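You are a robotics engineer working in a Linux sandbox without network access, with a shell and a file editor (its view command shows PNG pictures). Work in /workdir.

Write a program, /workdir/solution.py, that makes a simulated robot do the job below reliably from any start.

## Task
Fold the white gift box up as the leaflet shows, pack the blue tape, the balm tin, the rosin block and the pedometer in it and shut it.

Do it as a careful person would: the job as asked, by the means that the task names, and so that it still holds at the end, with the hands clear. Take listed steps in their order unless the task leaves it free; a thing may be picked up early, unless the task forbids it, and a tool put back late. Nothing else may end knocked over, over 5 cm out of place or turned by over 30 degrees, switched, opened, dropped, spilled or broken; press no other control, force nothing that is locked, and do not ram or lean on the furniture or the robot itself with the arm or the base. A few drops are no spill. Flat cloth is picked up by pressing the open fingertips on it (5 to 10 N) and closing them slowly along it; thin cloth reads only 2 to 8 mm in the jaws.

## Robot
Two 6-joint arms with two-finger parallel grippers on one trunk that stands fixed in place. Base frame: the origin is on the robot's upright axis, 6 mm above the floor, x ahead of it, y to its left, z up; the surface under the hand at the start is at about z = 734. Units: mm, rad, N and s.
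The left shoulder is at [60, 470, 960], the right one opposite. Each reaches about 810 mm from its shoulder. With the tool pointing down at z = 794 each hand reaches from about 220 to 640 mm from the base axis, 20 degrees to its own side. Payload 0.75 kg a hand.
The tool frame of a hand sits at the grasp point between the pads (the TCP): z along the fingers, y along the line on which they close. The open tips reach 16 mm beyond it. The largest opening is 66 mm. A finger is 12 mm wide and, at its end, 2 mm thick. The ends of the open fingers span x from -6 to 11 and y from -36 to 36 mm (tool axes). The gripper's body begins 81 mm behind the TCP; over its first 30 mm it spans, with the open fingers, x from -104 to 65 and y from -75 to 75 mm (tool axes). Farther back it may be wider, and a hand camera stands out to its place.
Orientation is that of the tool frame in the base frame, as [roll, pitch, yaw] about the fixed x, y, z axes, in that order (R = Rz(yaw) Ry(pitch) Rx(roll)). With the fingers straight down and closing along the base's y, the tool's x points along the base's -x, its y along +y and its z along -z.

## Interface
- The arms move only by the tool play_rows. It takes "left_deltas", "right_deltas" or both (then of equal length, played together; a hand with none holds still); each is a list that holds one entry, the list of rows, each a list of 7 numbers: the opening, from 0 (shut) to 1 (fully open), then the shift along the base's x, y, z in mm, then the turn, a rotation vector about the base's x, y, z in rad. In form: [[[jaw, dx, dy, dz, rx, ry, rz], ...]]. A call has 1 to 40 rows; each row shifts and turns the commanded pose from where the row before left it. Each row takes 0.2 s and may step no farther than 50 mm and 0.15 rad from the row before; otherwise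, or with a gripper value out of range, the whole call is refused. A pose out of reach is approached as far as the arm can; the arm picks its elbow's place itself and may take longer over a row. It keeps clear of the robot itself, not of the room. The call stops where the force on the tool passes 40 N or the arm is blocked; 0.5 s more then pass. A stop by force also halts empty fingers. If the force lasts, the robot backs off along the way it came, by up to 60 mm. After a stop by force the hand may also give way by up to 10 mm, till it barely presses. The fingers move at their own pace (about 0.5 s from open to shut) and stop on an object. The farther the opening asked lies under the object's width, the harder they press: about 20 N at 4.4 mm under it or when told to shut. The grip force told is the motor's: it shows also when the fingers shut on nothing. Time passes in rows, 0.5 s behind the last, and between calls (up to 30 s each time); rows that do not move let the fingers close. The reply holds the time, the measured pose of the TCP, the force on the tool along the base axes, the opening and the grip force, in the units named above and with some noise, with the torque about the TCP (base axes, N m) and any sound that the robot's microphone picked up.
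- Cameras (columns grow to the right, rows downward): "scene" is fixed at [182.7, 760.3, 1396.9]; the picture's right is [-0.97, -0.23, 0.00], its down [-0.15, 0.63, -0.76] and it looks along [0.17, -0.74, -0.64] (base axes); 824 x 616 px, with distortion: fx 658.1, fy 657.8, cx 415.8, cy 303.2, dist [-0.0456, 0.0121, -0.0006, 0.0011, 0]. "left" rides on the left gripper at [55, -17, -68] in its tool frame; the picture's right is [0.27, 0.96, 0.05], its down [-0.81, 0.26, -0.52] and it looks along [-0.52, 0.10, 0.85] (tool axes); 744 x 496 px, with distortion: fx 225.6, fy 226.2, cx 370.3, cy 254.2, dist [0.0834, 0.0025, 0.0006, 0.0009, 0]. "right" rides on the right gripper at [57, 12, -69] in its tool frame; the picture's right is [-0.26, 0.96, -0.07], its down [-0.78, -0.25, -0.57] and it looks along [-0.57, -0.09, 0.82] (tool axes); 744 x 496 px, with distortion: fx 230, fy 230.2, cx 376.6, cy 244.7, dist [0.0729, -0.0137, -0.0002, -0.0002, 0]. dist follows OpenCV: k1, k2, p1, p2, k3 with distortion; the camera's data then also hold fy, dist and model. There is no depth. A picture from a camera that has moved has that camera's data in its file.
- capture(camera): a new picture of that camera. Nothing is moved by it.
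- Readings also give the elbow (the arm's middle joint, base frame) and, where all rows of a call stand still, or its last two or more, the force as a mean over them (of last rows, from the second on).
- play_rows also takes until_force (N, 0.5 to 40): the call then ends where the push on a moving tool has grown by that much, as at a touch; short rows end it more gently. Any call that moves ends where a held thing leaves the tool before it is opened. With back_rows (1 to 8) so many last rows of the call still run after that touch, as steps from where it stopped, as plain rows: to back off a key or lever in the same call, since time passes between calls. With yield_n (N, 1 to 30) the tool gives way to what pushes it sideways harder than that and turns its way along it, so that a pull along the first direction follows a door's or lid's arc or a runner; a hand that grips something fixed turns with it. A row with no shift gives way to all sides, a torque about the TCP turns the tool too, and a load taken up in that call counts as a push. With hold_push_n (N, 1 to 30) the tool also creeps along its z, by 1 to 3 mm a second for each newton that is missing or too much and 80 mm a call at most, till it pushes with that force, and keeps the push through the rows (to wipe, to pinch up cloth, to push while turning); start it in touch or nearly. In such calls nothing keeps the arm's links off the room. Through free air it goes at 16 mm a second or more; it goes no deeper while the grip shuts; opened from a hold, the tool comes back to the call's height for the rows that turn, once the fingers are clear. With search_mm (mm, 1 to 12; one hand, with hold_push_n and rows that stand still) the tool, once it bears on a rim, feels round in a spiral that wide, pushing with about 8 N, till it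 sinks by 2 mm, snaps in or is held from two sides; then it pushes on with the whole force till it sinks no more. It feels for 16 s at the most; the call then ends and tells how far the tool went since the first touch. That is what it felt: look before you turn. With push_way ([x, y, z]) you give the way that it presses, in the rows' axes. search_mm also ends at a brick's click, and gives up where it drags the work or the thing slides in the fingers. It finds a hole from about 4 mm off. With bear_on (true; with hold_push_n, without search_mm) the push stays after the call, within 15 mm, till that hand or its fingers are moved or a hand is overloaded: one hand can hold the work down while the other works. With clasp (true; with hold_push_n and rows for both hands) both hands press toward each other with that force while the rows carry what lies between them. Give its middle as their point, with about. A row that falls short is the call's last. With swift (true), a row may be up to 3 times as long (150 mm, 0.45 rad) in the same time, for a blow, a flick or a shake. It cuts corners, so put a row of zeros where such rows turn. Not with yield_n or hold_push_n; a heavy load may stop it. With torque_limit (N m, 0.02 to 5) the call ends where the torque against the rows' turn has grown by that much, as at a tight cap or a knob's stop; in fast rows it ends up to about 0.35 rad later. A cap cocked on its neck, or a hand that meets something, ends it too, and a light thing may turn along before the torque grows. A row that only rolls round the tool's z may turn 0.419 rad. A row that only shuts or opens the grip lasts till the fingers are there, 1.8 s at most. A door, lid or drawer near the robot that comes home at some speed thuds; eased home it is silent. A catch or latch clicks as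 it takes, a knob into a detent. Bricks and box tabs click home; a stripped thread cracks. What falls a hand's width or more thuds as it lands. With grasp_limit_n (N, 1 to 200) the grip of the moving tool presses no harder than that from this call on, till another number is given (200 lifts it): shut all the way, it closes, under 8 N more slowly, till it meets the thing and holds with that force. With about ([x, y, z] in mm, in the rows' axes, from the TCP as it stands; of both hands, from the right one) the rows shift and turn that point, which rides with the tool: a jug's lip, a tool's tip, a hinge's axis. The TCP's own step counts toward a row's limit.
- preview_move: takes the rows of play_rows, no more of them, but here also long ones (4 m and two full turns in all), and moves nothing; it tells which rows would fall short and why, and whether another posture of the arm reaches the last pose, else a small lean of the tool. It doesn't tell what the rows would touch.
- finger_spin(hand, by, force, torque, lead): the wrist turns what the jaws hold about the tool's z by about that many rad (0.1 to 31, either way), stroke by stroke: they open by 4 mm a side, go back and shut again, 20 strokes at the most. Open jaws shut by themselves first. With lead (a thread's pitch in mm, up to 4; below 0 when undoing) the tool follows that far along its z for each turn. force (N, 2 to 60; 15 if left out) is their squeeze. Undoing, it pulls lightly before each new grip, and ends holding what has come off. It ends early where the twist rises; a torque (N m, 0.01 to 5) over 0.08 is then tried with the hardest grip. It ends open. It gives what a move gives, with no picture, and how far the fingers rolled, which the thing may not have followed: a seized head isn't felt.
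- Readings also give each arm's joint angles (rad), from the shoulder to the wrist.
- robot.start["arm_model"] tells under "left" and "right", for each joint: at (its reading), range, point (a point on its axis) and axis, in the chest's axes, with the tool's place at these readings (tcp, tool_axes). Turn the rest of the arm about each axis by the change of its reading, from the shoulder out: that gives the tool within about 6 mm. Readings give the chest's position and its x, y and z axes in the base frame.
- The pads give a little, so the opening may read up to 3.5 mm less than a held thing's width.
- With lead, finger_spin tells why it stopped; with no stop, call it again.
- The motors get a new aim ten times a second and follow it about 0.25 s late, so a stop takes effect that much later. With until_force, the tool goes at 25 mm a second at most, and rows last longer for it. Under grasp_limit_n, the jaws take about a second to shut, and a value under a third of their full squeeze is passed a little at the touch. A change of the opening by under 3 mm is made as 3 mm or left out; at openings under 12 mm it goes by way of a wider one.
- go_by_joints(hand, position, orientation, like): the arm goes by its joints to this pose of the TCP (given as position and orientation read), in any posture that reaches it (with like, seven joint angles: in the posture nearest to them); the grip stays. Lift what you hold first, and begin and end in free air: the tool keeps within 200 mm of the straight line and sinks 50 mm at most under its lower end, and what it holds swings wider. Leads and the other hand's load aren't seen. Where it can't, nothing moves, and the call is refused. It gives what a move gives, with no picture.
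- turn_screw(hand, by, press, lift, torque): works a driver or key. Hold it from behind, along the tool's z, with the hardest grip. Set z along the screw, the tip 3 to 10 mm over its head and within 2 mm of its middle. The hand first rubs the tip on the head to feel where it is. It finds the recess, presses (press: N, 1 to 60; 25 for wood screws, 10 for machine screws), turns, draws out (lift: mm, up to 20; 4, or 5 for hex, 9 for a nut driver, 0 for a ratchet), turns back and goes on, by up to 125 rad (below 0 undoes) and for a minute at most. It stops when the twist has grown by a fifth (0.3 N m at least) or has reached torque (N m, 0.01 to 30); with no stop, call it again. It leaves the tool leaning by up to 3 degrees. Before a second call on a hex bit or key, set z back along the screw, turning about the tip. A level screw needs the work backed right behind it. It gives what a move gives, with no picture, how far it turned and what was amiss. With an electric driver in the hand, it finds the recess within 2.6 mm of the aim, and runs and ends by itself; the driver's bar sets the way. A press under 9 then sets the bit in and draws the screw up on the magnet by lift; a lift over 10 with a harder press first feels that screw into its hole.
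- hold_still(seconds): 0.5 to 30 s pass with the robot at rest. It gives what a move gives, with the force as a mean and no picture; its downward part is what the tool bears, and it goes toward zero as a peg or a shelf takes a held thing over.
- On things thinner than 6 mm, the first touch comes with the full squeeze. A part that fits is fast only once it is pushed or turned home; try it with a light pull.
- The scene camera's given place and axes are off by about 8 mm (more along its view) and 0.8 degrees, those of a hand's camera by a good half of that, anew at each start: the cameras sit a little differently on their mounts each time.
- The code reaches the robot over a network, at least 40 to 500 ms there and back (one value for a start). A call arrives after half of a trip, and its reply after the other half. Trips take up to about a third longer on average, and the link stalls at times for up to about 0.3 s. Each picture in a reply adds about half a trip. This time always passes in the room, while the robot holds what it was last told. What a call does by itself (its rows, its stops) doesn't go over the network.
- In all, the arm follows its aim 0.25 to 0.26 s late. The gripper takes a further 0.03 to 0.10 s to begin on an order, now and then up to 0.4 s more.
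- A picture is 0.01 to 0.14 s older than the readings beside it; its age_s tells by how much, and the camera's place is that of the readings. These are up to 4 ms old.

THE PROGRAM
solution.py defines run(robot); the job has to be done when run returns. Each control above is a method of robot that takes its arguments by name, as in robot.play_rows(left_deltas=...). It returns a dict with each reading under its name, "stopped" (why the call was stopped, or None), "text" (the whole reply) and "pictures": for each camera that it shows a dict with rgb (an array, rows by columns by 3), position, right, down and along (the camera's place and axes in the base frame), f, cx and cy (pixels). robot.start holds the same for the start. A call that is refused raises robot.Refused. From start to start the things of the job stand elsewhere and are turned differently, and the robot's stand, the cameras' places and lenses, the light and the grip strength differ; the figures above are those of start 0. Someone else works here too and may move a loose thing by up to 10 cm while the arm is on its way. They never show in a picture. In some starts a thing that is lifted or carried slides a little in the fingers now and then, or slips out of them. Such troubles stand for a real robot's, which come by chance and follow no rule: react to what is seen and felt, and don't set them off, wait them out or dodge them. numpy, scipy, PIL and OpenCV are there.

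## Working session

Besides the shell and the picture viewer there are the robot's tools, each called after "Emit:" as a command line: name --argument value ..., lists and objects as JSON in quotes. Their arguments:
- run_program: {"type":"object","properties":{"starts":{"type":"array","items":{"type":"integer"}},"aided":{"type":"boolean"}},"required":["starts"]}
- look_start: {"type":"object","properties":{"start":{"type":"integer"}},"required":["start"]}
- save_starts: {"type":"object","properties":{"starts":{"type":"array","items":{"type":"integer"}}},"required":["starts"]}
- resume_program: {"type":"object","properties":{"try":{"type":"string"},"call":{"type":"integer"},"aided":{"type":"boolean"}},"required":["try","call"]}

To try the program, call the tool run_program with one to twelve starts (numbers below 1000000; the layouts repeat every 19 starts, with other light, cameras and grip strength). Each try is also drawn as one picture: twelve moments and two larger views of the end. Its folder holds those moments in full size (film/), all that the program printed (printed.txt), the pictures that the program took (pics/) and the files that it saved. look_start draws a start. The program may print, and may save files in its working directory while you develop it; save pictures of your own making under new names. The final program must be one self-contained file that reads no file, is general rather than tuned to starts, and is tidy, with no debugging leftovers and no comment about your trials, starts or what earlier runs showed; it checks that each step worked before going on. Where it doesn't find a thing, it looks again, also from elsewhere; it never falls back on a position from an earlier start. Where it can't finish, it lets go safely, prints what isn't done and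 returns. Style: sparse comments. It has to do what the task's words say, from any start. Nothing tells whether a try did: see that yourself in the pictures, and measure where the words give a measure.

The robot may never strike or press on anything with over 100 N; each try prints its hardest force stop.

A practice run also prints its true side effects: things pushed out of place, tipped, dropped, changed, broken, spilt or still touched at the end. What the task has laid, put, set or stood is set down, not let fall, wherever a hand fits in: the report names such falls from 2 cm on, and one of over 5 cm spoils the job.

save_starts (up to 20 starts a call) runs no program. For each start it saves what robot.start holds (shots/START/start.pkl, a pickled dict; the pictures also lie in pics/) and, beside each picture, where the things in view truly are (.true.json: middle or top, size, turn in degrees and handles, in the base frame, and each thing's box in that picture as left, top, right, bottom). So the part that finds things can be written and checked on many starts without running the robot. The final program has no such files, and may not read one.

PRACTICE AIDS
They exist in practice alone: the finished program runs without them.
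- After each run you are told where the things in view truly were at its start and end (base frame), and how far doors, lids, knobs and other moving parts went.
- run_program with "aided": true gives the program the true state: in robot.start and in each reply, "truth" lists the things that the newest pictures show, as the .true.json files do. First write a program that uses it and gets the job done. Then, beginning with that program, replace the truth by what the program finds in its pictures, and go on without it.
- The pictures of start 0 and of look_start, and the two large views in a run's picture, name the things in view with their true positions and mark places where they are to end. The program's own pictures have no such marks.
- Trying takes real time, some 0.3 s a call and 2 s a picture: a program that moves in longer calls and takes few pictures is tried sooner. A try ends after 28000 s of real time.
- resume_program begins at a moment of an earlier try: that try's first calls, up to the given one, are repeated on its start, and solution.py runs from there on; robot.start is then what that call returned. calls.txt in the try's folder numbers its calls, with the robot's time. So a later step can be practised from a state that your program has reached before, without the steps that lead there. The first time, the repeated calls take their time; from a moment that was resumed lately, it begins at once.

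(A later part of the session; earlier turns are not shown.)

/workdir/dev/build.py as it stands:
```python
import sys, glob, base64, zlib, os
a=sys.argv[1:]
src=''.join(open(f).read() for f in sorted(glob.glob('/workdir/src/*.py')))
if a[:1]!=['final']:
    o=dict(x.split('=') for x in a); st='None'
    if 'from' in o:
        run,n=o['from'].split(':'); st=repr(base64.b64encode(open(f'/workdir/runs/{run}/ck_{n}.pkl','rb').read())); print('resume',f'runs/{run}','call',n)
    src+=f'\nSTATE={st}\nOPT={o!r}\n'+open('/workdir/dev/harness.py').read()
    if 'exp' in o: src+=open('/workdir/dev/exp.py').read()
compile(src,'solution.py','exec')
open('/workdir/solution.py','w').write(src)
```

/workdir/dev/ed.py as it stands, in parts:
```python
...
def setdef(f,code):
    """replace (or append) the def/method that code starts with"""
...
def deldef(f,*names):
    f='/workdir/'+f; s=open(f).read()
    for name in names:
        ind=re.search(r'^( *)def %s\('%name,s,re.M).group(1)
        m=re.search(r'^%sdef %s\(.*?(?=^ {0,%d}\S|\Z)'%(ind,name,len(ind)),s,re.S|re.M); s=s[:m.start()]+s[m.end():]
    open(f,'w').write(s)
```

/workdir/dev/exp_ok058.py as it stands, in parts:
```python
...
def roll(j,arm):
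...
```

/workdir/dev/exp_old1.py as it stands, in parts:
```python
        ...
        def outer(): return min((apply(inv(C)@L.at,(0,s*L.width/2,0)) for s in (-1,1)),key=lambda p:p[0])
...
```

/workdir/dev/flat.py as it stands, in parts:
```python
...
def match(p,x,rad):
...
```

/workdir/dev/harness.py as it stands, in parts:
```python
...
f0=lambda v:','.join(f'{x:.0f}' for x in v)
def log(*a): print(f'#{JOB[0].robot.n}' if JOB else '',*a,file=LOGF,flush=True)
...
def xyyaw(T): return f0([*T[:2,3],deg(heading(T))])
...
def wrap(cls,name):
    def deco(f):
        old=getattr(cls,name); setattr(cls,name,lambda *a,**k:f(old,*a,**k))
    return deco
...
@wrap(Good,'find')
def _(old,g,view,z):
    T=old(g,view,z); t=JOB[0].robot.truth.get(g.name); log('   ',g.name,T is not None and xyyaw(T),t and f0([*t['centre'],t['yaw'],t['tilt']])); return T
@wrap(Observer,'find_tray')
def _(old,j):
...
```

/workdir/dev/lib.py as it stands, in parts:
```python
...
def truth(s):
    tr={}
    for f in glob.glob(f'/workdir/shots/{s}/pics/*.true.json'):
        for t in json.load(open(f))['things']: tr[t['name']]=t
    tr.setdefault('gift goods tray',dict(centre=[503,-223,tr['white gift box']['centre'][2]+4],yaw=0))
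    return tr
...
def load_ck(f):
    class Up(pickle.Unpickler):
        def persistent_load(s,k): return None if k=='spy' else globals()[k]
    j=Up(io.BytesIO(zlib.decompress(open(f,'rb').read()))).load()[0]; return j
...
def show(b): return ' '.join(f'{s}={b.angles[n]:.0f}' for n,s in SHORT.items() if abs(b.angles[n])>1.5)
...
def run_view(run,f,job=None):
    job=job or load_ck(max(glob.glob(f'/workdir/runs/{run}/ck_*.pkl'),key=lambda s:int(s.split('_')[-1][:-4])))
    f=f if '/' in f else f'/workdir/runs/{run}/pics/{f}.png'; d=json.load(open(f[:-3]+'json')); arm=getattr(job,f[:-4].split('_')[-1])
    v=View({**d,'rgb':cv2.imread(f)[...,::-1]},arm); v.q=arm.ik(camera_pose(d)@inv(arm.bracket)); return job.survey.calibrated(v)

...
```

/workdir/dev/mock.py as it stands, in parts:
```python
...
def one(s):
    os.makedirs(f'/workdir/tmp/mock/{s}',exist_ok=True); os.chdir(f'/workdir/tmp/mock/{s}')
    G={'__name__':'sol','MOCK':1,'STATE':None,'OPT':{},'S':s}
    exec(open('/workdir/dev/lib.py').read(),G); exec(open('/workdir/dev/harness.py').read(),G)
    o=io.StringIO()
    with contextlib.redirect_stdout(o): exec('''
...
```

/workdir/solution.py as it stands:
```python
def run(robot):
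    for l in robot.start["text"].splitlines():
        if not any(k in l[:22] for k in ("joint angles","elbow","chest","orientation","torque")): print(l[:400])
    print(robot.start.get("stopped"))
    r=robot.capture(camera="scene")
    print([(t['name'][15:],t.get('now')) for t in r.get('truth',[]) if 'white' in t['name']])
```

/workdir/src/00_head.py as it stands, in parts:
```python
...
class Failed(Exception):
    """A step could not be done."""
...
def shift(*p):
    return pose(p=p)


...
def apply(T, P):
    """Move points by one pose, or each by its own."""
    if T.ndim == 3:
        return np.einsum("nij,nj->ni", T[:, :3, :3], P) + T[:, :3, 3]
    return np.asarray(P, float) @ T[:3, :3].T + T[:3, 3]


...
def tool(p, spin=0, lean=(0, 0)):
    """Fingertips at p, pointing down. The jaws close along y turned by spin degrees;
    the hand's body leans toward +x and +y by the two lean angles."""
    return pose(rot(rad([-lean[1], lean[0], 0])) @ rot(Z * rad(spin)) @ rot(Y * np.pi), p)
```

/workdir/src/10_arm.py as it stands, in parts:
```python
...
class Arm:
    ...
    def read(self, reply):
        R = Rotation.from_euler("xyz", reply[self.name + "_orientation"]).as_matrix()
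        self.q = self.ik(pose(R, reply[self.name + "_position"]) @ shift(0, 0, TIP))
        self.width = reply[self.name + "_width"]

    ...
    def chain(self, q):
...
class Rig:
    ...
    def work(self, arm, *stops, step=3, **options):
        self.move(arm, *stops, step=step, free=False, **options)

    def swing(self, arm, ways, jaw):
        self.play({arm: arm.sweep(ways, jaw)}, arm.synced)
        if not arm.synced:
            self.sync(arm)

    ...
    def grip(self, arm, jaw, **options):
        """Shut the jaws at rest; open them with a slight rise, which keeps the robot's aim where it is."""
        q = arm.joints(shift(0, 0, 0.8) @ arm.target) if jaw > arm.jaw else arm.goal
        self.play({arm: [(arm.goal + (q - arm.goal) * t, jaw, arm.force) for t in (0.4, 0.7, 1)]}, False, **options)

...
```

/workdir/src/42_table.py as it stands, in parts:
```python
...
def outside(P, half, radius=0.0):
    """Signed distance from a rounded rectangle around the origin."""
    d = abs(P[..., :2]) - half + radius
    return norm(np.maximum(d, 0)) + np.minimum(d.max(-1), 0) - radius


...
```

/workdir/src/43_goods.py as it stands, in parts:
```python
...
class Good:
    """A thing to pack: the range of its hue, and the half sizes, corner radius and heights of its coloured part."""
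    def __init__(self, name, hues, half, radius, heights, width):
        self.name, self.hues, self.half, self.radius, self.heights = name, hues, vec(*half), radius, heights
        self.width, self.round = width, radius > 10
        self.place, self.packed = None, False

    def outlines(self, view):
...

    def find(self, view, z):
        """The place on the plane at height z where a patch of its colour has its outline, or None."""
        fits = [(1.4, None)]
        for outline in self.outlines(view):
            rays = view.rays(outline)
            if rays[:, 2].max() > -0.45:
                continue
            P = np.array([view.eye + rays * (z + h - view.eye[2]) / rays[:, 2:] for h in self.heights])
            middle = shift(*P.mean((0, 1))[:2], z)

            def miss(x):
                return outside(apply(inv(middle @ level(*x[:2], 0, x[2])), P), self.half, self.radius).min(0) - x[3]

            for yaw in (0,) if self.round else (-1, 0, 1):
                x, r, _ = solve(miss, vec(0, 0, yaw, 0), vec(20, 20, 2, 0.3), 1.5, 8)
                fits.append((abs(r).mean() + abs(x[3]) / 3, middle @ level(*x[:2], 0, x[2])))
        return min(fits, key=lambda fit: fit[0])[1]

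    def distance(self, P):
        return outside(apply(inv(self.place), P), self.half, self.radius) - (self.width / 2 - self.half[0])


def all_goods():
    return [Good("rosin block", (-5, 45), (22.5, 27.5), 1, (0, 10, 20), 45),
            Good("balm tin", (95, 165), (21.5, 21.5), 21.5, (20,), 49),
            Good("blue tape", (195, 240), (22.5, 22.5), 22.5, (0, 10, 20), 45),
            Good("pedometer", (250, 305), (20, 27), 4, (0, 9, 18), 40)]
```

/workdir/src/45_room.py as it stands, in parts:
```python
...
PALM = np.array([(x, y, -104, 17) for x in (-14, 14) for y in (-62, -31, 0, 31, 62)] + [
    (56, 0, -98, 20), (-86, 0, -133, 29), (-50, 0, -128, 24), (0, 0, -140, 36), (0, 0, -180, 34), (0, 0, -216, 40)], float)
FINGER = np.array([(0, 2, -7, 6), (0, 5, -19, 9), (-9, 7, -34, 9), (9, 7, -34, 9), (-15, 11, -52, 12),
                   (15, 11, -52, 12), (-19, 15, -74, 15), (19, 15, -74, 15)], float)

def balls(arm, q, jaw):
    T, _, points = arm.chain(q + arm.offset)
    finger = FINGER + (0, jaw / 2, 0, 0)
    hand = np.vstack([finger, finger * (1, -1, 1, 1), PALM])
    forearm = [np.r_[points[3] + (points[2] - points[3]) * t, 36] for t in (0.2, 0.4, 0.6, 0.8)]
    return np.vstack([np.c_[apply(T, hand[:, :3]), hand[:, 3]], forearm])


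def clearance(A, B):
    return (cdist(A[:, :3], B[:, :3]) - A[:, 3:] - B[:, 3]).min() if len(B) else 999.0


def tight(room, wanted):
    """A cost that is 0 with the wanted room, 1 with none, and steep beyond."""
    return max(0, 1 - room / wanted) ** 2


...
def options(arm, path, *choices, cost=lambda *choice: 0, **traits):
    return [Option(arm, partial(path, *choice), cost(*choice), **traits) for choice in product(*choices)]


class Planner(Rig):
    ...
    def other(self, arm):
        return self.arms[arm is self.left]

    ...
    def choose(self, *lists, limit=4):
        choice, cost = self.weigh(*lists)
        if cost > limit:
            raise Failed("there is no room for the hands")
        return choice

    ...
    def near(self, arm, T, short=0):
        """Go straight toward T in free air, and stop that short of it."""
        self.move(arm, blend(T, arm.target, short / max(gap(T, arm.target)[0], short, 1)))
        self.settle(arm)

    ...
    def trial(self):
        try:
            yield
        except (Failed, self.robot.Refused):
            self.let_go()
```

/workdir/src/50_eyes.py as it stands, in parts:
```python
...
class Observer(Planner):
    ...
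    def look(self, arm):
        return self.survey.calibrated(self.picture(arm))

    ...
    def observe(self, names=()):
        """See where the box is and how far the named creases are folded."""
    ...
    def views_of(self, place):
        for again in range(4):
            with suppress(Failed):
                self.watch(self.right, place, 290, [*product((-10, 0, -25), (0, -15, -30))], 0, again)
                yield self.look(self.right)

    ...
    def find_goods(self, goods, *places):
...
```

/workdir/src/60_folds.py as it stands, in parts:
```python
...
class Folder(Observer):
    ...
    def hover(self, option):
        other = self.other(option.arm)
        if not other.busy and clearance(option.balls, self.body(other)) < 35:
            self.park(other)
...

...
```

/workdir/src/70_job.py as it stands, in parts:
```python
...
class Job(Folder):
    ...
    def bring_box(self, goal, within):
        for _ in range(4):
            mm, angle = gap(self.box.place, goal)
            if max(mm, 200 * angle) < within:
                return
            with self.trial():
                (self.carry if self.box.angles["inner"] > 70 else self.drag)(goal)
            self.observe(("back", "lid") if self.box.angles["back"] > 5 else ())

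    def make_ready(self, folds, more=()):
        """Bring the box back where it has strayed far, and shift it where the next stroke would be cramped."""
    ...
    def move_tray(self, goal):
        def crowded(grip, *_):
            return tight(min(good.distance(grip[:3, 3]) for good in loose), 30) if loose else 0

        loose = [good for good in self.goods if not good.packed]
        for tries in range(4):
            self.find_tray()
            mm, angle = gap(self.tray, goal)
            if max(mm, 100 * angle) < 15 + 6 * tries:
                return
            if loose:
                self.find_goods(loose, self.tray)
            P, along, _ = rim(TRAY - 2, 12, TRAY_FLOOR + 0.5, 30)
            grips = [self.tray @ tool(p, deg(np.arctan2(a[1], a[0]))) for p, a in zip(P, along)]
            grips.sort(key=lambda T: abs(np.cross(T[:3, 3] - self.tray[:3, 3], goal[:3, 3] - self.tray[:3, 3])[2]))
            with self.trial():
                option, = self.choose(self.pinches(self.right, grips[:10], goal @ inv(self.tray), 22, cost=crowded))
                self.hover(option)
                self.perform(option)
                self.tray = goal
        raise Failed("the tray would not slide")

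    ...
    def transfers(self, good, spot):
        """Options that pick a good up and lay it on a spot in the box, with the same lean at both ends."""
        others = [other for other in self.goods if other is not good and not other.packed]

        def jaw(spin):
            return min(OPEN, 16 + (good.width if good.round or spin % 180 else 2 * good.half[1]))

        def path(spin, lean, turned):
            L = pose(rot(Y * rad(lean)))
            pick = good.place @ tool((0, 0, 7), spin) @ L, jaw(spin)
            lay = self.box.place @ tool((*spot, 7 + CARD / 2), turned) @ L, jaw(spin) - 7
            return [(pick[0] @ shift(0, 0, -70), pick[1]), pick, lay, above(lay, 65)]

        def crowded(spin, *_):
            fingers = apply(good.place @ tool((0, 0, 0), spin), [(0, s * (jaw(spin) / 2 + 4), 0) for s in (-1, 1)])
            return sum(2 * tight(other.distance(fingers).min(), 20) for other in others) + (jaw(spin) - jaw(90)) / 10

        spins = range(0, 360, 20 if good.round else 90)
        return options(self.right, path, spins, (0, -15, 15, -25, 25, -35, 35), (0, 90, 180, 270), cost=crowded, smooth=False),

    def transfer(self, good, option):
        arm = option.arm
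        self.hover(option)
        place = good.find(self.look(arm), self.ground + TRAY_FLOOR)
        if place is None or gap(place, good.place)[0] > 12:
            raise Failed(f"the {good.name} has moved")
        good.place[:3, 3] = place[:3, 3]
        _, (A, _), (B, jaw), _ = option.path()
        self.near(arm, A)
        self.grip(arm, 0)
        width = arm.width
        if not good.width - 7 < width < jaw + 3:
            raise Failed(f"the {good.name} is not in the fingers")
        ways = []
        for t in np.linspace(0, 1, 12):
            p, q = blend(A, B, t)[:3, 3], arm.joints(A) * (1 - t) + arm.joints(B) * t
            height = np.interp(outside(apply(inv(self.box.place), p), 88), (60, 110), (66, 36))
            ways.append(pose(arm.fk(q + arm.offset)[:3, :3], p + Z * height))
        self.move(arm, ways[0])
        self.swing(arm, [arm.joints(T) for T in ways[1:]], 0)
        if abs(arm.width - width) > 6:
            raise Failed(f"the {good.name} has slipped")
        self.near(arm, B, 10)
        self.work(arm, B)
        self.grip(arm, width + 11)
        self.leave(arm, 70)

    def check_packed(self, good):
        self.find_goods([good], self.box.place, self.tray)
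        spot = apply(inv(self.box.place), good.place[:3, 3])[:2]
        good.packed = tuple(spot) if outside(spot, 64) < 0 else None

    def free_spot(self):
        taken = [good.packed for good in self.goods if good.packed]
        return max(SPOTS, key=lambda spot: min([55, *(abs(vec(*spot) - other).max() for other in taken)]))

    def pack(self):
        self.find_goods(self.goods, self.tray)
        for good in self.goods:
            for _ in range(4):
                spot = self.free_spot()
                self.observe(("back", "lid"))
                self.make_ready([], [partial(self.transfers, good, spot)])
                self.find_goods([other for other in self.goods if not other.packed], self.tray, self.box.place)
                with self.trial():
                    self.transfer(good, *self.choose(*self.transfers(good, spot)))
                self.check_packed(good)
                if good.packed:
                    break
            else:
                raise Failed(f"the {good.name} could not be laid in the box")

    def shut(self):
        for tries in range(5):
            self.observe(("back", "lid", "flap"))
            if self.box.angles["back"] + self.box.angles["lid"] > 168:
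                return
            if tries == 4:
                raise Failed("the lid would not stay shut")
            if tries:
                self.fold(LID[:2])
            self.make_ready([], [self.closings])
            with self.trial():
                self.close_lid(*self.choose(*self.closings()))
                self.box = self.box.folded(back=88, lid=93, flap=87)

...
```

```bash
cd /workdir && dev/p <<'E'
sub('src/43_goods.py','''        self.place, self.packed = None, False
''','''        self.place = self.view = self.packed = None
''','''    def find(self, view, z):
        """The place on the plane at height z where a patch of its colour has its outline, or None."""
        fits = [(1.4, None)]
''','''    def fit(self, view, z):
        """The place at height z where a patch of its colour best has its outline, after the misfit in mm."""
        fits = [(np.inf, np.eye(4))]
''','''        return min(fits, key=lambda fit: fit[0])[1]
''','''        return min(fits, key=lambda fit: fit[0])

    def find(self, views, z):
        """One view finds it lying flat at height z. Two also find it where it rests on something else."""
        best, least = None, (1.4, 3.5)[len(views) - 1]
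        for height in range(0, 21, 5) if views[1:] else (0,):
            misfits, places = zip(*(self.fit(view, z + height) for view in views))
            cost = np.mean(misfits) + gap(places[0], places[-1])[0] / 4 + 0.4 * (height > 0)
            if cost < least:
                best, least = places[-1], cost
        if best is not None:
            self.place, self.view = best, views[-1]
        return best is not None
''')
setdef('src/50_eyes.py','find_goods','''    def find_goods(self, wanted, *places):
        """Look until the wanted goods are seen, and note the other loose ones that show."""
        z, views = self.ground + TRAY_FLOOR, []
        for place in places:
            for view in self.views_of(place):
                views = views[-1:] + [view]
                seen = [good for good in self.goods if not good.packed and good.find([view], z)]
                wanted = [good for good in wanted if good not in seen and not good.find(views, z)]
                if not wanted:
                    return
        raise Failed(f"the {wanted[0].name} was not found")
''')
sub('src/50_eyes.py','[*product((-10, 0, -25), (0, -15, -30))], 0, again)','[*product((-10, 0, -25), np.roll((0, -30, 15, -15), -again))], 0, again)')
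sub('src/70_job.py','''        others = [other for other in self.goods if other is not good and not other.packed]
''','''        others, card = [other for other in self.goods if other is not good], self.box.balls(WALLS)
''','''        def crowded(spin, *_):
            fingers = apply(good.place @ tool((0, 0, 0), spin), [(0, s * (jaw(spin) / 2 + 4), 0) for s in (-1, 1)])
            return sum(2 * tight(other.distance(fingers).min(), 20) for other in others) + (jaw(spin) - jaw(90)) / 10
''','''        def crowded(spin, *more):
            T, opening = path(spin, *more)[1]
            tips = apply(T, np.outer((-1, 1), Y * (opening / 2 + 4)))
            rooms = [other.distance(tips).min() for other in others] + [clearance(hand_balls(T, opening), card) + 10]
            return sum(2 * tight(room, 20) for room in rooms) + (opening - jaw(90)) / 10
''','''        arm = option.arm
        self.hover(option)
        place = good.find(self.look(arm), self.ground + TRAY_FLOOR)
        if place is None or gap(place, good.place)[0] > 12:
            raise Failed(f"the {good.name} has moved")
        good.place[:3, 3] = place[:3, 3]
        _, (A, _), (B, jaw), _ = option.path()
        self.near(arm, A)
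        self.grip(arm, 0)
''','''        arm, planned = option.arm, good.place
        self.hover(option)
        if not good.find([good.view, self.look(arm)], self.ground + TRAY_FLOOR):
            raise Failed(f"the {good.name} has moved")
        good.place[:3, :3] = planned[:3, :3]
        _, (A, _), (B, jaw), _ = option.path()
        self.near(arm, A @ shift(0, 0, -26))
        self.work(arm, A)
        if arm.at[2, 3] > A[2, 3] + 8:
            raise Failed(f"a finger did not get past the {good.name}")
        self.grip(arm, 0)
''','''        if abs(arm.width - width) > 6:
            raise Failed(f"the {good.name} has slipped")
        self.near(arm, B, 10)
        self.work(arm, B)
        self.grip(arm, width + 11)
''','''        for step in partial(self.near, arm, B, 10), partial(self.work, arm, B), partial(self.grip, arm, width + 11):
            if abs(arm.width - width) > 6:
                raise Failed(f"the {good.name} has slipped")
            step()
''','''            for _ in range(4):
                spot = self.free_spot()
''','''            for tries in range(5):
                spot, laid = self.free_spot(), False
''','''                self.find_goods([other for other in self.goods if not other.packed], self.tray, self.box.place)
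                with self.trial():
                    self.transfer(good, *self.choose(*self.transfers(good, spot)))
                self.check_packed(good)
                if good.packed:
                    break
''','''                self.find_goods([good], self.tray, self.box.place)
                with self.trial():
                    self.transfer(good, *self.choose(*self.transfers(good, spot)))
                    laid = True
                self.find_goods([good], self.box.place, self.tray)
                spot = apply(inv(self.box.place), good.place[:3, 3])[:2]
                if outside(spot, 64) < 0 and (laid or tries > 2):
                    good.packed = tuple(spot)
                    break
''','''SPOTS = ''','''WALLS = "left side", "right side", "front", "inner", "left back ear", "right back ear"
SPOTS = ''')
deldef('src/70_job.py','check_packed')
sub('src/45_room.py','''def balls(arm, q, jaw):
    T, _, points = arm.chain(q + arm.offset)
    finger = FINGER + (0, jaw / 2, 0, 0)
    hand = np.vstack([finger, finger * (1, -1, 1, 1), PALM])
    forearm = [np.r_[points[3] + (points[2] - points[3]) * t, 36] for t in (0.2, 0.4, 0.6, 0.8)]
    return np.vstack([np.c_[apply(T, hand[:, :3]), hand[:, 3]], forearm])
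''','''def hand_balls(T, jaw):
    finger = FINGER + (0, jaw / 2, 0, 0)
    hand = np.vstack([finger, finger * (1, -1, 1, 1), PALM])
    return np.c_[apply(T, hand[:, :3]), hand[:, 3]]


def balls(arm, q, jaw):
    T, _, points = arm.chain(q + arm.offset)
    forearm = [np.r_[points[3] + (points[2] - points[3]) * t, 36] for t in (0.2, 0.4, 0.6, 0.8)]
    return np.vstack([hand_balls(T, jaw), forearm])
''')
sub('dev/harness.py','''def _(old,g,view,z):
    T=old(g,view,z); t=JOB[0].robot.truth.get(g.name); log('   ',g.name,T is not None and xyyaw(T),t and f0([*t['centre'],t['yaw'],t['tilt']])); return T
''','''def _(old,g,views,z):
    ok=old(g,views,z); t=JOB[0].robot.truth.get(g.name); log('   ',g.name,len(views),ok and xyyaw(g.place)+f' h{g.place[2,3]-z:.0f}',t and f0([*t['centre'],t['yaw'],t['tilt']])); return ok
Good.__getstate__=lambda g:{**g.__dict__,'view':None}
''')
E
grep -n "Good\|good" dev/mock.py | cut -c1-220
cat > tmp/s17.py <<'E'
exec(open('/workdir/dev/lib.py').read())
import sys,re,time
# replay far+hover pairs from logs
for run in sys.argv[1:]:
    L=open(f'/workdir/runs/{run}/log.txt').read().splitlines(); j=None
    calls=[l.split() for l in open(f'/workdir/runs/{run}/calls.txt')]
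    caps=[int(c[0]) for c in calls if c[-1]=='capture']; pics=sorted(glob.glob(f'/workdir/runs/{run}/pics/*.png'))[3:]
    if len(caps)!=len(pics): print(run,'mismatch',len(caps),len(pics)); continue
    pic=dict(zip(caps,pics)); o=run[:3]+run[9:]
    for i,l in enumerate(L):
        if '===== transfers' in l:
            m=next((m for x in L[i+1:i+4] if (m:=re.match(r'#(\d+) +(rosin block|balm tin|blue tape|pedometer)',x))),None)
            if not m: continue
            j=j or load_ck(max(glob.glob(f'/workdir/runs/{run}/ck_*.pkl'),key=lambda s:int(s.split('_')[-1][:-4])))
            g=next(g for g in all_goods() if g.name==m[2]); vs=[run_view(run,pic[int(n)],j) for n in (l.split()[0][1:],m[1])]; z=j.ground+TRAY_FLOOR
            c=[]
            for h in range(0,21,5):
                ms,ps=zip(*(g.fit(v,z+h) for v in vs)); c.append(np.mean(ms)+gap(*ps)[0]/4+0.4*(h>0))
            o+=f' | {m[2][:3]} {c[0]:.1f}'+(f' h{5*np.argmin(c)} {min(c):.1f}' if np.argmin(c) else '')
    print(o)
E
python3 tmp/s17.py $(cd runs; ls -d 072_*)
```

```text
25:    for g in j.goods: g.on=inv(j.tray)@at(g.name,z+2.5)
26:def find_goods(j,goods,*places):
28:    for g in goods:
33:Observer.find_blank,Observer.map_table,Observer.find_goods=find_blank,map_table,find_goods
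34:Observer.look=Observer.picture=Observer.touch=lambda *a:1; Observer.sight_blank=lambda *a:1; Observer.find_tray=lambda j:next(j.views_of(j.tray)); Good.find=lambda g,*a:g.place
07239 | ros 0.6 | bal 0.5 | blu 0.8 | ped 0.5
07240 | ros 1.0 | bal 0.4 | bal 0.4
07241 | ros 0.7 | bal 0.6 | blu 1.0 | ped 0.5
07242 | ros 0.7 | bal 45.4 h20 30.5 | blu 0.6 | ped 1.0
07244 | ros 0.6 | bal 0.6 | blu 0.9 | ped 0.6
07246 | ros 0.5 | ros 2.0 | ros 2.0 | ros 2.0
07248 | ros 0.9 | bal 0.7 | blu 1.2 | ped 0.6
07249
07250 | ros 0.6 | bal inf | blu 0.8 | ped 0.6
07253 | ros 0.7 | bal 0.6 | blu 1.0 | ped 0.8
07254 | ros 1.0 | bal 1.1 | blu 0.6 | ped 0.7
07256 | ros 0.5 | bal 0.3 | blu 0.8 | ped 0.5Traceback (most recent call last):
  File "<stdin>", line 25, in <module>
TypeError: setdef() takes 2 positional arguments but 3 were given
```

```bash
cd /workdir && dev/p <<'E'
setdef('src/50_eyes.py','''    def find_goods(self, wanted, *places):
        """Look until the wanted goods are seen, and note the other loose ones that show."""
        z, views = self.ground + TRAY_FLOOR, []
        for place in places:
            for view in self.views_of(place):
                views = views[-1:] + [view]
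                seen = [good for good in self.goods if not good.packed and good.find([view], z)]
                wanted = [good for good in wanted if good not in seen and not good.find(views, z)]
                if not wanted:
                    return
        raise Failed(f"the {wanted[0].name} was not found")
''')
sub('src/50_eyes.py','[*product((-10, 0, -25), (0, -15, -30))], 0, again)','[*product((-10, 0, -25), np.roll((0, -30, 15, -15), -again))], 0, again)')
sub('src/70_job.py','''        others = [other for other in self.goods if other is not good and not other.packed]
''','''        others, card = [other for other in self.goods if other is not good], self.box.balls(WALLS)
''','''        def crowded(spin, *_):
            fingers = apply(good.place @ tool((0, 0, 0), spin), [(0, s * (jaw(spin) / 2 + 4), 0) for s in (-1, 1)])
            return sum(2 * tight(other.distance(fingers).min(), 20) for other in others) + (jaw(spin) - jaw(90)) / 10
''','''        def crowded(spin, *more):
            T, opening = path(spin, *more)[1]
            tips = apply(T, np.outer((-1, 1), Y * (opening / 2 + 4)))
            rooms = [other.distance(tips).min() for other in others] + [clearance(hand_balls(T, opening), card) + 10]
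            return sum(2 * tight(room, 20) for room in rooms) + (opening - jaw(90)) / 10
''','''        arm = option.arm
        self.hover(option)
        place = good.find(self.look(arm), self.ground + TRAY_FLOOR)
        if place is None or gap(place, good.place)[0] > 12:
            raise Failed(f"the {good.name} has moved")
        good.place[:3, 3] = place[:3, 3]
        _, (A, _), (B, jaw), _ = option.path()
        self.near(arm, A)
        self.grip(arm, 0)
''','''        arm, planned = option.arm, good.place
        self.hover(option)
        if not good.find([good.view, self.look(arm)], self.ground + TRAY_FLOOR):
            raise Failed(f"the {good.name} has moved")
        good.place[:3, :3] = planned[:3, :3]
        _, (A, _), (B, jaw), _ = option.path()
        self.near(arm, A @ shift(0, 0, -26))
        self.work(arm, A)
        if arm.at[2, 3] > A[2, 3] + 8:
            raise Failed(f"a finger did not get past the {good.name}")
        self.grip(arm, 0)
''','''        if abs(arm.width - width) > 6:
            raise Failed(f"the {good.name} has slipped")
        self.near(arm, B, 10)
        self.work(arm, B)
        self.grip(arm, width + 11)
''','''        for step in partial(self.near, arm, B, 10), partial(self.work, arm, B), partial(self.grip, arm, width + 11):
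            if abs(arm.width - width) > 6:
                raise Failed(f"the {good.name} has slipped")
            step()
''','''            for _ in range(4):
                spot = self.free_spot()
''','''            for tries in range(5):
                spot, laid = self.free_spot(), False
''','''                self.find_goods([other for other in self.goods if not other.packed], self.tray, self.box.place)
                with self.trial():
                    self.transfer(good, *self.choose(*self.transfers(good, spot)))
                self.check_packed(good)
                if good.packed:
                    break
''','''                self.find_goods([good], self.tray, self.box.place)
                with self.trial():
                    self.transfer(good, *self.choose(*self.transfers(good, spot)))
                    laid = True
                self.find_goods([good], self.box.place, self.tray)
                spot = apply(inv(self.box.place), good.place[:3, 3])[:2]
                if outside(spot, 64) < 0 and (laid or tries > 2):
                    good.packed = tuple(spot)
                    break
''','''SPOTS = ''','''WALLS = "left side", "right side", "front", "inner", "left back ear", "right back ear"
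SPOTS = ''')
deldef('src/70_job.py','check_packed')
sub('src/45_room.py','''def balls(arm, q, jaw):
    T, _, points = arm.chain(q + arm.offset)
    finger = FINGER + (0, jaw / 2, 0, 0)
    hand = np.vstack([finger, finger * (1, -1, 1, 1), PALM])
    forearm = [np.r_[points[3] + (points[2] - points[3]) * t, 36] for t in (0.2, 0.4, 0.6, 0.8)]
    return np.vstack([np.c_[apply(T, hand[:, :3]), hand[:, 3]], forearm])
''','''def hand_balls(T, jaw):
    finger = FINGER + (0, jaw / 2, 0, 0)
    hand = np.vstack([finger, finger * (1, -1, 1, 1), PALM])
    return np.c_[apply(T, hand[:, :3]), hand[:, 3]]


def balls(arm, q, jaw):
    T, _, points = arm.chain(q + arm.offset)
    forearm = [np.r_[points[3] + (points[2] - points[3]) * t, 36] for t in (0.2, 0.4, 0.6, 0.8)]
    return np.vstack([hand_balls(T, jaw), forearm])
''')
sub('dev/harness.py','''def _(old,g,view,z):
    T=old(g,view,z); t=JOB[0].robot.truth.get(g.name); log('   ',g.name,T is not None and xyyaw(T),t and f0([*t['centre'],t['yaw'],t['tilt']])); return T
''','''def _(old,g,views,z):
    ok=old(g,views,z); t=JOB[0].robot.truth.get(g.name); log('   ',g.name,len(views),ok and xyyaw(g.place)+f' h{g.place[2,3]-z:.0f}',t and f0([*t['centre'],t['yaw'],t['tilt']])); return ok
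Good.__getstate__=lambda g:{**g.__dict__,'view':None}
''')
sub('dev/mock.py','Good.find=lambda g,*a:g.place','Good.find=lambda g,*a:True')
E
for s in 42 50; do grep "balm tin\|== transfers" runs/072_start$s/log.txt | cut -c1-80| sed 's/  */ /g' | tr '\n' ';'; echo; done; grep -h "False" runs/07[02]*/log.txt | grep -v calib | awk '{print $2}' | sort | uniq -c
```

```text
#595 balm tin 321,-188,-0 317,-191,749,-71,0;#604 balm tin 321,-188,-0 317,-191,749,-71,0;#606 ===== transfers cost 0.18 | r j1 0.16 room 49 [270,35,180];#629 balm tin 321,-188,-0 317,-191,749,-71,0;#631 ===== transfers cost 0.03 | r j1 0.23 room 38 [0,-15,0];#633 balm tin 320,-188,-0 317,-191,749,-71,0;#648 balm tin 335,48,0 334,45,748,-49,0;#657 ===== transfers cost 0.03 | r j1 0.19 room 76 [0,15,180];#677 ===== transfers cost 0.00 | r j1 0.25 room 96 [90,0,0];
#72 balm tin 496,-171,-0 498,-173,763,44,0;#579 balm tin 482,-255,-0 484,-257,763,46,0;#588 balm tin 482,-255,-0 484,-257,763,46,0;#590 ===== transfers cost 0.70 | r j1 0.13 room 73 [0,25,180];#615 balm tin 482,-255,0 484,-257,763,46,0;#617 ===== transfers cost 0.03 | r j1 0.25 room 78 [0,-15,0];#619 balm tin 482,-255,0 484,-257,763,46,0;#633 balm tin 353,28,-0 356,27,762,64,0;#642 ===== transfers cost 0.03 | r j1 0.21 room 78 [0,-15,0];#666 ===== transfers cost 0.00 | r j1 0.28 room 96 [90,0,0];
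     10 balm
     16 blue
      2 pedometer
     17 rosin
```

```bash
cd /workdir && timeout 500 python3 dev/mock.py 103 2>&1 | tail -3 | cut -c1-600; python3 dev/build.py to=pack from=072_start46:643
```

```text
103: [372,80,11 c4.4] [372,70,11 c3.8] holds start start fold fold fold fold start roll [410,45,9 c3.5] pinch fold fold [420,45,15 c2.1] raise(2.2) [410,25,20 c1.4] pinch bend bend bend trans trans trans trans closi DONE calls 594
resume runs/072_start46 call 643
```

Emit:
resume_program --try "runs/072_start46" --call 643 --aided true

```text
start 46: the program ran to its end; ended at 1855 s after 95 calls; force stops 0; side effects: none; picture: runs/076_start46/film.png
truly, at the start (base frame, mm): white gift box middle [320.0, 102.0, 751.0], turned -9.0 degrees; blue tape middle [461.0, -290.0, 764.0], turned -8.0 degrees; white gift box inside top [320.0, 104.0, 753.0], turned -9.0 degrees; balm tin middle [380.0, -179.0, 764.0], turned 179.0 degrees; rosin block middle [389.0, -257.0, 764.0], turned 99.0 degrees; pedometer middle [445.0, -153.0, 763.0], turned -63.0 degrees; white gift box front wall middle [303.0, -7.0, 751.0], turned to -0.0 degrees (shut 90.0, open 0.0); white gift box right side middle [425.0, 86.0, 751.0], turned to 0.0 degrees (shut 90.0, open 0.0); white gift box right front ear middle [407.0, -25.0, 751.0], turned to -0.0 degrees (shut 90.0, open 0.0); white gift box wall top middle [299.0, -35.0, 751.0], turned to -0.0 degrees (shut 90.0, open 0.0); white gift box inner wall middle [295.0, -61.0, 751.0], turned to 0.0 degrees (shut 90.0, open 0.0); white gift box left side middle [216.0, 118.0, 751.0], turned to 0.0 degrees (shut 90.0, open 0.0); white gift box left front ear middle [199.0, 7.0, 751.0], turned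 to -0.0 degrees (shut 90.0, open 0.0); white gift box back wall middle [337.0, 211.0, 751.0], turned to -0.0 degrees (shut 90.0, open 0.0); white gift box right back ear middle [441.0, 195.0, 751.0], turned to 0.0 degrees (shut 90.0, open 0.0); gift goods tray middle [423.0, -227.0, 755.0], turned 10.0 degrees
truly, at the end (base frame, mm): white gift box middle [385.0, 23.0, 751.0], turned 18.0 degrees; blue tape middle [429.0, 1.0, 763.0], turned 14.0 degrees; white gift box inside top [384.0, 24.0, 753.0], turned 18.0 degrees; balm tin middle [339.0, 44.0, 763.0], turned -161.0 degrees; rosin block middle [403.0, 65.0, 763.0], turned 106.0 degrees; pedometer middle [362.0, -19.0, 762.0], turned -72.0 degrees; white gift box lid flap middle [304.0, 273.0, 878.0], turned to 70.5 degrees (shut 90.0, open 0.0); white gift box right lid wing middle [399.0, 229.0, 832.0], turned to 88.0 degrees (shut 90.0, open 0.0); white gift box lid middle [323.0, 212.0, 815.0], turned to 9.8 degrees (shut 90.0, open 0.0); white gift box left lid wing middle [252.0, 181.0, 832.0], turned to 90.0 degrees (shut 90.0, open 0.0); gift goods tray middle [423.0, -221.0, 755.0], turned 12.0 degrees; white gift box right back ear middle [411.0, 119.0, 776.0], turned to 88.7 degrees (shut 90.0, open 0.0); white gift box back wall middle [351.0, 126.0, 761.0], turned to 23.2 degrees (shut 90.0, open 0.0); white gift box left back ear middle [306.0, 88.0, 775.0], turned to 83.5 degrees (shut 90.0, open 0.0); white gift box wall top middle [410.0, -57.0, 800.0], turned to 78.8 degrees (shut 90.0, open 0.0); gift box leaflet middle [626.0, 203.0, 882.0], turned -82.0 degrees
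truly, parts that move: white gift box front wall turns from 90 (shut) to 0 (open) degrees: -0 at the start, -0 to 90.5 on the way, 89.5 at the end; white gift box right side turns from 90 (shut) to 0 (open) degrees: 0 at the start, 0 to 145.8 on the way, 88.7 at the end; white gift box right front ear turns from 90 (shut) to 0 (open) degrees: -0 at the start, -26.9 to 148.3 on the way, 89.6 at the end; white gift box wall top turns from 90 (shut) to 0 (open) degrees: -0 at the start, -0.1 to 97.4 on the way, 78.8 at the end; white gift box inner wall turns from 90 (shut) to 0 (open) degrees: 0 at the start, 0 to 108.3 on the way, 100.2 at the end; white gift box left side turns from 90 (shut) to 0 (open) degrees: 0 at the start, 0 to 146.7 on the way, 90 at the end; white gift box left front ear turns from 90 (shut) to 0 (open) degrees: -0 at the start, -27.9 to 146.4 on the way, 89.6 at the end; white gift box back wall turns from 90 (shut) to 0 (open) degrees: -0 at the start, -4.4 to 43.1 on the way, 23.2 at the end
trans trans trans trans DONE
```

```bash
cd /workdir && grep -v "glance\|see \|trial >" runs/076_start46/log.txt | cut -c1-110 | sed 's/  */ /g' | head -36
```

```text
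#643 ######## pack
#645 rosin block 1 395,-112,-18 h0 399,-113,766,160,11
#645 balm tin 1 377,-180,-0 h0 379,-181,764,179,0
#645 blue tape 1 460,-289,0 h0 461,-290,764,-8,0
#645 pedometer 1 443,-152,-62 h0 446,-153,763,-62,0
#653 rosin block 1 395,-112,-17 h0 399,-113,766,160,11
#653 balm tin 1 377,-180,-0 h0 379,-181,764,179,0
#653 blue tape 1 460,-289,-0 h0 461,-290,764,-8,0
#653 pedometer 1 443,-152,-62 h0 446,-153,763,-62,0
#653 ===== transfers cost 0.38 | r j1 0.11 room 63 [90,-25,0]
#655 rosin block 2 396,-110,-7 h0 399,-113,766,160,11
#656 r(-37,-142,32.6)e(0,-0,-0)w61F(0,3,0)11
#657 r(-30,-131,11.4)e(1,2,2)w61F(-0,-1,-1)14
#658 r(-29,-131,11.6)e(2,2,2)w45F(-1,-3,-0)12
#659 r(-30,-132,76.1)e(0,1,1)w45F(1,1,-1)9
#660 r(35,35,75.6)e(0,0,1)w44F(2,0,-1)27
#661 r(36,37,19.8)e(1,2,1)w44F(0,-1,-0)7
#662 r(34,34,17.9)e(-1,-1,-1)w44F(0,1,-0)11
#663 r(35,36,13.7)e(-0,1,5)w44F(2,0,-3)23
#664 r(34,35,12.1)e(-1,0,3)w56F(2,0,-2)11
#665 r(34,35,76.7)e(-1,-0,-3)w56F(1,1,1)8
#668 rosin block 1 399,68,-72 h0 403,68,763,107,0
#668 balm tin 1 False 375,-179,764,-180,0
#668 blue tape 1 False 460,-285,764,-6,0
#668 pedometer 1 447,-149,-55 h0 449,-151,763,-55,0
#675 balm tin 1 373,-178,-0 h0 375,-179,764,-180,0
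#675 blue tape 1 459,-284,-0 h0 460,-285,764,-6,0
#675 pedometer 1 446,-150,-55 h0 449,-151,763,-55,0
#675 ===== transfers cost 0.03 | r j1 0.23 room 61 [0,-15,0]
#677 balm tin 2 373,-177,0 h0 375,-179,764,-180,0
#678 r(-82,-188,33.5)e(-1,-1,-1)w66F(-0,1,1)12
#679 r(-78,-187,36.6)e(3,-0,2)w66F(-2,2,-1)9
#680 r(-83,-187,33.0)e(-2,-1,-2)w66F(0,-0,2)4
#681 r(-82,-187,34.6)e(-0,0,0)w66F(2,-1,-1)9
#682 r(-75,-190,8.5)e(0,-1,-1)w66F(-1,0,2)13
#683 r(-74,-191,8.7)e(1,-2,-1)w47F(-3,3,2)12
```

```bash
cd /workdir && cat >> dev/exp.py <<'E'
def e6(j):
    ys=[float(y) for y in OPT['ys'].split(',')]; done=set()
    @wrap(Job,'transfer')
    def _(old,j,good,option):
        if good.name in done: return old(j,good,option)
        y=ys[len(done)]; done.add(good.name); swing=j.swing
        def sw(arm,ways,jaw):
            if jaw>0 or len(ways)<8: return swing(arm,ways,jaw)
            Y_=[apply(inv(j.box.place),arm.fk(q+arm.offset)[:3,3])[1] for q in ways]
            t=np.interp(y,Y_,np.arange(len(ways))); k=min(int(t),len(ways)-2)
            swing(arm,ways[:k+1]+[ways[k]+(ways[k+1]-ways[k])*max(t-k,0.05)],0); j.grip(arm,66); j.grip(arm,0); swing(arm,ways[k+1:],0)
        j.swing=sw
        try: old(j,good,option)
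        finally: del j.swing
E
python3 dev/build.py to=pack from=072_start46:643 exp=e6 ys=-45,-140,-98,-70
cat > tmp/g.sh <<'E'
grep -v "glance\|see \|trial >\| r(" runs/$1/log.txt | cut -c1-110 | sed 's/  */ /g' | awk '/=====/{n=0} {print}' | awk '/ 2 |>>|=====/{print; next} /rosin|balm|blue|pedo/{k=$2; $1=""; s=$NF; if(last[k]!=s){print; last[k]=s}}' | head -${2:-70}
E
```

```text
resume runs/072_start46 call 643
```

Emit:
resume_program --try "runs/072_start46" --call 643 --aided true

```text
start 46: the program ran to its end; ended at 2223 s after 244 calls; force stops 2, the hardest at 40 N; side effects: gift rosin was dropped, not set down; rosin block was let fall 6 cm into its place; picture: runs/077_start46/film.png
truly, at the start (base frame, mm): white gift box middle [320.0, 102.0, 751.0], turned -9.0 degrees; blue tape middle [461.0, -290.0, 764.0], turned -8.0 degrees; white gift box inside top [320.0, 104.0, 753.0], turned -9.0 degrees; balm tin middle [380.0, -179.0, 764.0], turned 179.0 degrees; rosin block middle [389.0, -257.0, 764.0], turned 99.0 degrees; pedometer middle [445.0, -153.0, 763.0], turned -63.0 degrees; white gift box front wall middle [303.0, -7.0, 751.0], turned to -0.0 degrees (shut 90.0, open 0.0); white gift box right side middle [425.0, 86.0, 751.0], turned to 0.0 degrees (shut 90.0, open 0.0); white gift box right front ear middle [407.0, -25.0, 751.0], turned to -0.0 degrees (shut 90.0, open 0.0); white gift box wall top middle [299.0, -35.0, 751.0], turned to -0.0 degrees (shut 90.0, open 0.0); white gift box inner wall middle [295.0, -61.0, 751.0], turned to 0.0 degrees (shut 90.0, open 0.0); white gift box left side middle [216.0, 118.0, 751.0], turned to 0.0 degrees (shut 90.0, open 0.0); white gift box left front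 ear middle [199.0, 7.0, 751.0], turned to -0.0 degrees (shut 90.0, open 0.0); white gift box back wall middle [337.0, 211.0, 751.0], turned to -0.0 degrees (shut 90.0, open 0.0); white gift box right back ear middle [441.0, 195.0, 751.0], turned to 0.0 degrees (shut 90.0, open 0.0); gift goods tray middle [423.0, -227.0, 755.0], turned 10.0 degrees
truly, at the end (base frame, mm): white gift box middle [421.0, 34.0, 751.0], turned 30.0 degrees; blue tape middle [401.0, -107.0, 772.0], turned 80.0 degrees; white gift box inside top [420.0, 35.0, 753.0], turned 30.0 degrees; balm tin middle [434.0, 80.0, 763.0], turned -90.0 degrees; rosin block middle [448.0, -10.0, 763.0], turned 123.0 degrees; pedometer middle [458.0, -160.0, 763.0], turned -54.0 degrees; white gift box right lid wing middle [392.0, 240.0, 830.0], turned to 88.0 degrees (shut 90.0, open 0.0); white gift box lid flap middle [289.0, 263.0, 875.0], turned to 70.5 degrees (shut 90.0, open 0.0); white gift box lid middle [321.0, 207.0, 813.0], turned to 9.8 degrees (shut 90.0, open 0.0); white gift box right back ear middle [427.0, 134.0, 776.0], turned to 88.7 degrees (shut 90.0, open 0.0); white gift box left lid wing middle [258.0, 163.0, 830.0], turned to 90.0 degrees (shut 90.0, open 0.0); gift goods tray middle [427.0, -232.0, 755.0], turned 11.0 degrees; white gift box back wall middle [367.0, 128.0, 760.0], turned to 22.4 degrees (shut 90.0, open 0.0); white gift box right side middle [492.0, 74.0, 775.0], turned to 88.9 degrees (shut 90.0, open 0.0); gift box leaflet middle [626.0, 203.0, 882.0], turned -82.0 degrees; white gift box left back ear middle [331.0, 80.0, 775.0], turned to 86.6 degrees (shut 90.0, open 0.0)
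truly, parts that move: white gift box front wall turns from 90 (shut) to 0 (open) degrees: -0 at the start, -0 to 90.5 on the way, 89.4 at the end; white gift box right side turns from 90 (shut) to 0 (open) degrees: 0 at the start, 0 to 88.9 on the way, 88.9 at the end; white gift box right front ear turns from 90 (shut) to 0 (open) degrees: -0 at the start, -0 to 90.7 on the way, 89.6 at the end; white gift box wall top turns from 90 (shut) to 0 (open) degrees: -0 at the start, -0 to 83.5 on the way, 82.9 at the end; white gift box inner wall turns from 90 (shut) to 0 (open) degrees: 0 at the start, 0 to 100.2 on the way, 96.2 at the end; white gift box left side turns from 90 (shut) to 0 (open) degrees: 0 at the start, 0 to 90.1 on the way, 90.1 at the end; white gift box left front ear turns from 90 (shut) to 0 (open) degrees: -0 at the start, -0 to 89.6 on the way, 89.6 at the end; white gift box back wall turns from 90 (shut) to 0 (open) degrees: -0 at the start, -0 to 24.4 on the way, 22.4 at the end
trans !#663 the rosin block has slipped! trans !#691 a move was cut short (stopped in row 8 (right hand): the force on the tool ! trans !#720 a finger did not get past the rosin block! trans(2.0) !#747 a move was cut short (stopped in row 5 (right hand): the force on the tool ! [416,33,32 c0.6] pinch trans !#787 the balm tin has slipped! trans trans !#836 the blue tape has slipped! trans !#866 the blue tape is not in the fingers! FAIL #887 pack:1950>find_goods:1342 Failed('the blue tape was not found')
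```

```bash
cd /workdir && sh tmp/g.sh 077_start46
```

```text
 rosin block 1 395,-112,-18 h0 399,-113,766,160,11
 balm tin 1 377,-180,0 h0 379,-181,764,179,0
 blue tape 1 461,-289,-0 h0 461,-290,764,-8,0
 pedometer 1 444,-152,-62 h0 446,-153,763,-62,0
#653 ===== transfers cost 0.41 | r j1 0.11 room 63 [90,-25,0]
#655 rosin block 2 396,-111,-7 h0 399,-113,766,160,11
#663 >> !#663 the rosin block has slipped!
 rosin block 1 394,-24,-60 h0 397,-24,763,119,0
 balm tin 1 False 376,-179,764,-180,0
 blue tape 1 False 460,-286,764,-6,0
 pedometer 1 449,-151,-48 h0 451,-152,763,-49,0
#677 rosin block 2 False 397,-24,763,119,0
#680 rosin block 2 False 397,-24,763,119,0
#682 rosin block 2 False 397,-24,763,119,0
#684 ===== transfers cost 1.40 | r j1 0.17 room 23 [270,35,180]
#686 rosin block 2 394,-23,-60 h0 397,-24,763,119,0
#691 >> !#691 a move was cut short (stopped in row 8 (right hand): the force on the tool !
 rosin block 1 394,-23,-60 h0 396,-24,763,119,0
#706 rosin block 2 False 396,-24,763,119,0
#709 rosin block 2 False 396,-24,763,119,0
#711 rosin block 2 False 396,-24,763,119,0
#713 ===== transfers cost 1.35 | r j1 0.17 room 22 [270,35,180]
#715 rosin block 2 393,-22,-60 h0 396,-24,763,119,0
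#720 >> !#720 a finger did not get past the rosin block!
 rosin block 1 414,-1,-63 h0 417,-2,763,117,0
#733 rosin block 2 False 417,-2,763,117,0
#736 rosin block 2 False 417,-2,763,117,0
#738 rosin block 2 False 417,-2,763,117,0
#740 ===== transfers cost 1.97 | r j1 0.09 room 39 [270,35,180]
#742 rosin block 2 413,-0,-63 h0 417,-2,763,117,0
#747 >> !#747 a move was cut short (stopped in row 5 (right hand): the force on the tool !
 rosin block 1 436,19,-61 h0 439,18,763,119,0
#758 >> [416,33,32 c0.6]
#758 ===== pinches cost 0.06 | r j1 0.30 room 90 [0,-20]
#777 ===== transfers cost 0.19 | r j1 0.15 room 49 [0,35,180]
#779 balm tin 2 374,-178,-0 h0 376,-179,764,-180,0
#787 >> !#787 the balm tin has slipped!
 balm tin 1 False 394,-157,764,-141,0
 blue tape 1 False 459,-286,764,-6,0
 pedometer 1 False 453,-152,763,-49,0
#801 ===== transfers cost 0.19 | r j1 0.15 room 17 [160,35,180]
#803 balm tin 2 392,-155,-0 h0 394,-157,764,-141,0
 balm tin 1 431,81,0 h0 435,80,763,-90,0
 blue tape 1 False 460,-289,764,-6,0
 pedometer 1 False 453,-154,763,-49,0
#823 ===== transfers cost 0.03 | r j1 0.21 room 78 [0,-15,0]
#825 blue tape 2 458,-287,0 h0 460,-289,764,-6,0
#836 >> !#836 the blue tape has slipped!
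 blue tape 1 False 409,-103,772,30,90
 pedometer 1 False 453,-149,763,-49,0
#843 blue tape 2 False 409,-103,772,30,90
#845 blue tape 2 False 409,-103,772,30,90
#847 blue tape 2 False 409,-103,772,30,90
#849 blue tape 2 False 409,-103,772,30,90
#851 blue tape 2 404,-99,0 h5 409,-103,772,30,90
#860 blue tape 2 404,-95,-0 h0 409,-103,772,30,90
#860 ===== transfers cost 0.03 | r j1 0.21 room 78 [80,-15,0]
#863 blue tape 2 400,-92,-0 h0 409,-103,772,30,90
#866 >> !#866 the blue tape is not in the fingers!
 blue tape 1 False 401,-107,772,80,90
 pedometer 1 False 458,-160,763,-54,0
#874 blue tape 2 False 401,-107,772,80,90
#876 blue tape 2 False 401,-107,772,80,90
#878 blue tape 2 False 401,-107,772,80,90
#880 blue tape 2 False 401,-107,772,80,90
#882 blue tape 2 False 401,-107,772,80,90
#885 blue tape 2 False 401,-107,772,80,90
#887 blue tape 2 False 401,-107,772,80,90
#887 >> FAIL #887 pack:1950>find_goods:1342 Failed('the blue tape was not found')
```

```bash
cd /workdir && dev/p <<'E'
sub('src/70_job.py','''        others, card = [other for other in self.goods if other is not good], self.box.balls(WALLS)
''','''        others, lid = [other for other in self.goods if other is not good], self.box.balls(["lid", "flap", "left wing"])
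''','''            rooms = [other.distance(tips).min() for other in others] + [clearance(hand_balls(T, opening), card) + 10]
            return sum(2 * tight(room, 20) for room in rooms) + (opening - jaw(90)) / 10
''','''            B = hand_balls(inv(self.box.place) @ T, opening)
            walls = tight((np.hypot(outside(B, 82), np.maximum(B[:, 2] - WALL, 0)) - B[:, 3]).min(), 9)
            return 2 * walls + 2 * sum(tight(other.distance(tips).min(), 20) for other in others) + (opening - jaw(90)) / 10
''','''        spins = range(0, 360, 20 if good.round else 90)
        return options(self.right, path, spins, (0, -15, 15, -25, 25, -35, 35), (0, 90, 180, 270), cost=crowded, smooth=False),
''','''        choices = range(0, 360, 20 if good.round else 90), (0, -15, 15, -25, 25, -35, 35), (0, 90, 180, 270)
        return [option for arm in (self.arms if self.in_box(good) else [self.right])
                for option in options(arm, path, *choices, cost=crowded, avoid=lid, smooth=False)],
''','''WALLS = "left side", "right side", "front", "inner", "left back ear", "right back ear"
''','','''    def free_spot(self):
''','''    def in_box(self, good):
        spot = apply(inv(self.box.place), good.place[:3, 3])[:2]
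        return tuple(spot) if outside(spot, 64) < 0 else None

    def free_spot(self):
''')
setdef('src/70_job.py','''    def pack(self):
        self.find_goods(self.goods, self.tray)
        for good in self.goods:
            for tries in range(5):
                spot, laid = self.free_spot(), False
                self.observe(("back", "lid"))
                if self.in_box(good):
                    self.find_goods([good], self.box.place)
                else:
                    self.make_ready([], [partial(self.transfers, good, spot)])
                    self.find_goods([good], self.tray, self.box.place)
                with self.trial():
                    self.transfer(good, *self.choose(*self.transfers(good, spot)))
                    laid = True
                self.find_goods([good], self.box.place, self.tray)
                if self.in_box(good) and (laid or tries > 2):
                    good.packed = self.in_box(good)
                    break
            else:
                raise Failed(f"the {good.name} could not be laid in the box")
''')
E
grep -n -A6 "^def outside" src/*.py; python3 dev/build.py to=pack from=072_start46:643 exp=e6 ys=-45,-60,-10,-50
```

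```text
src/42_table.py:10:def outside(P, half, radius=0.0):
src/42_table.py-11-    """Signed distance from a rounded rectangle around the origin."""
src/42_table.py-12-    d = abs(P[..., :2]) - half + radius
src/42_table.py-13-    return norm(np.maximum(d, 0)) + np.minimum(d.max(-1), 0) - radius
src/42_table.py-14-
src/42_table.py-15-
src/42_table.py-16-def rim(half, radius, z, spacing=4.0):
resume runs/072_start46 call 643
```

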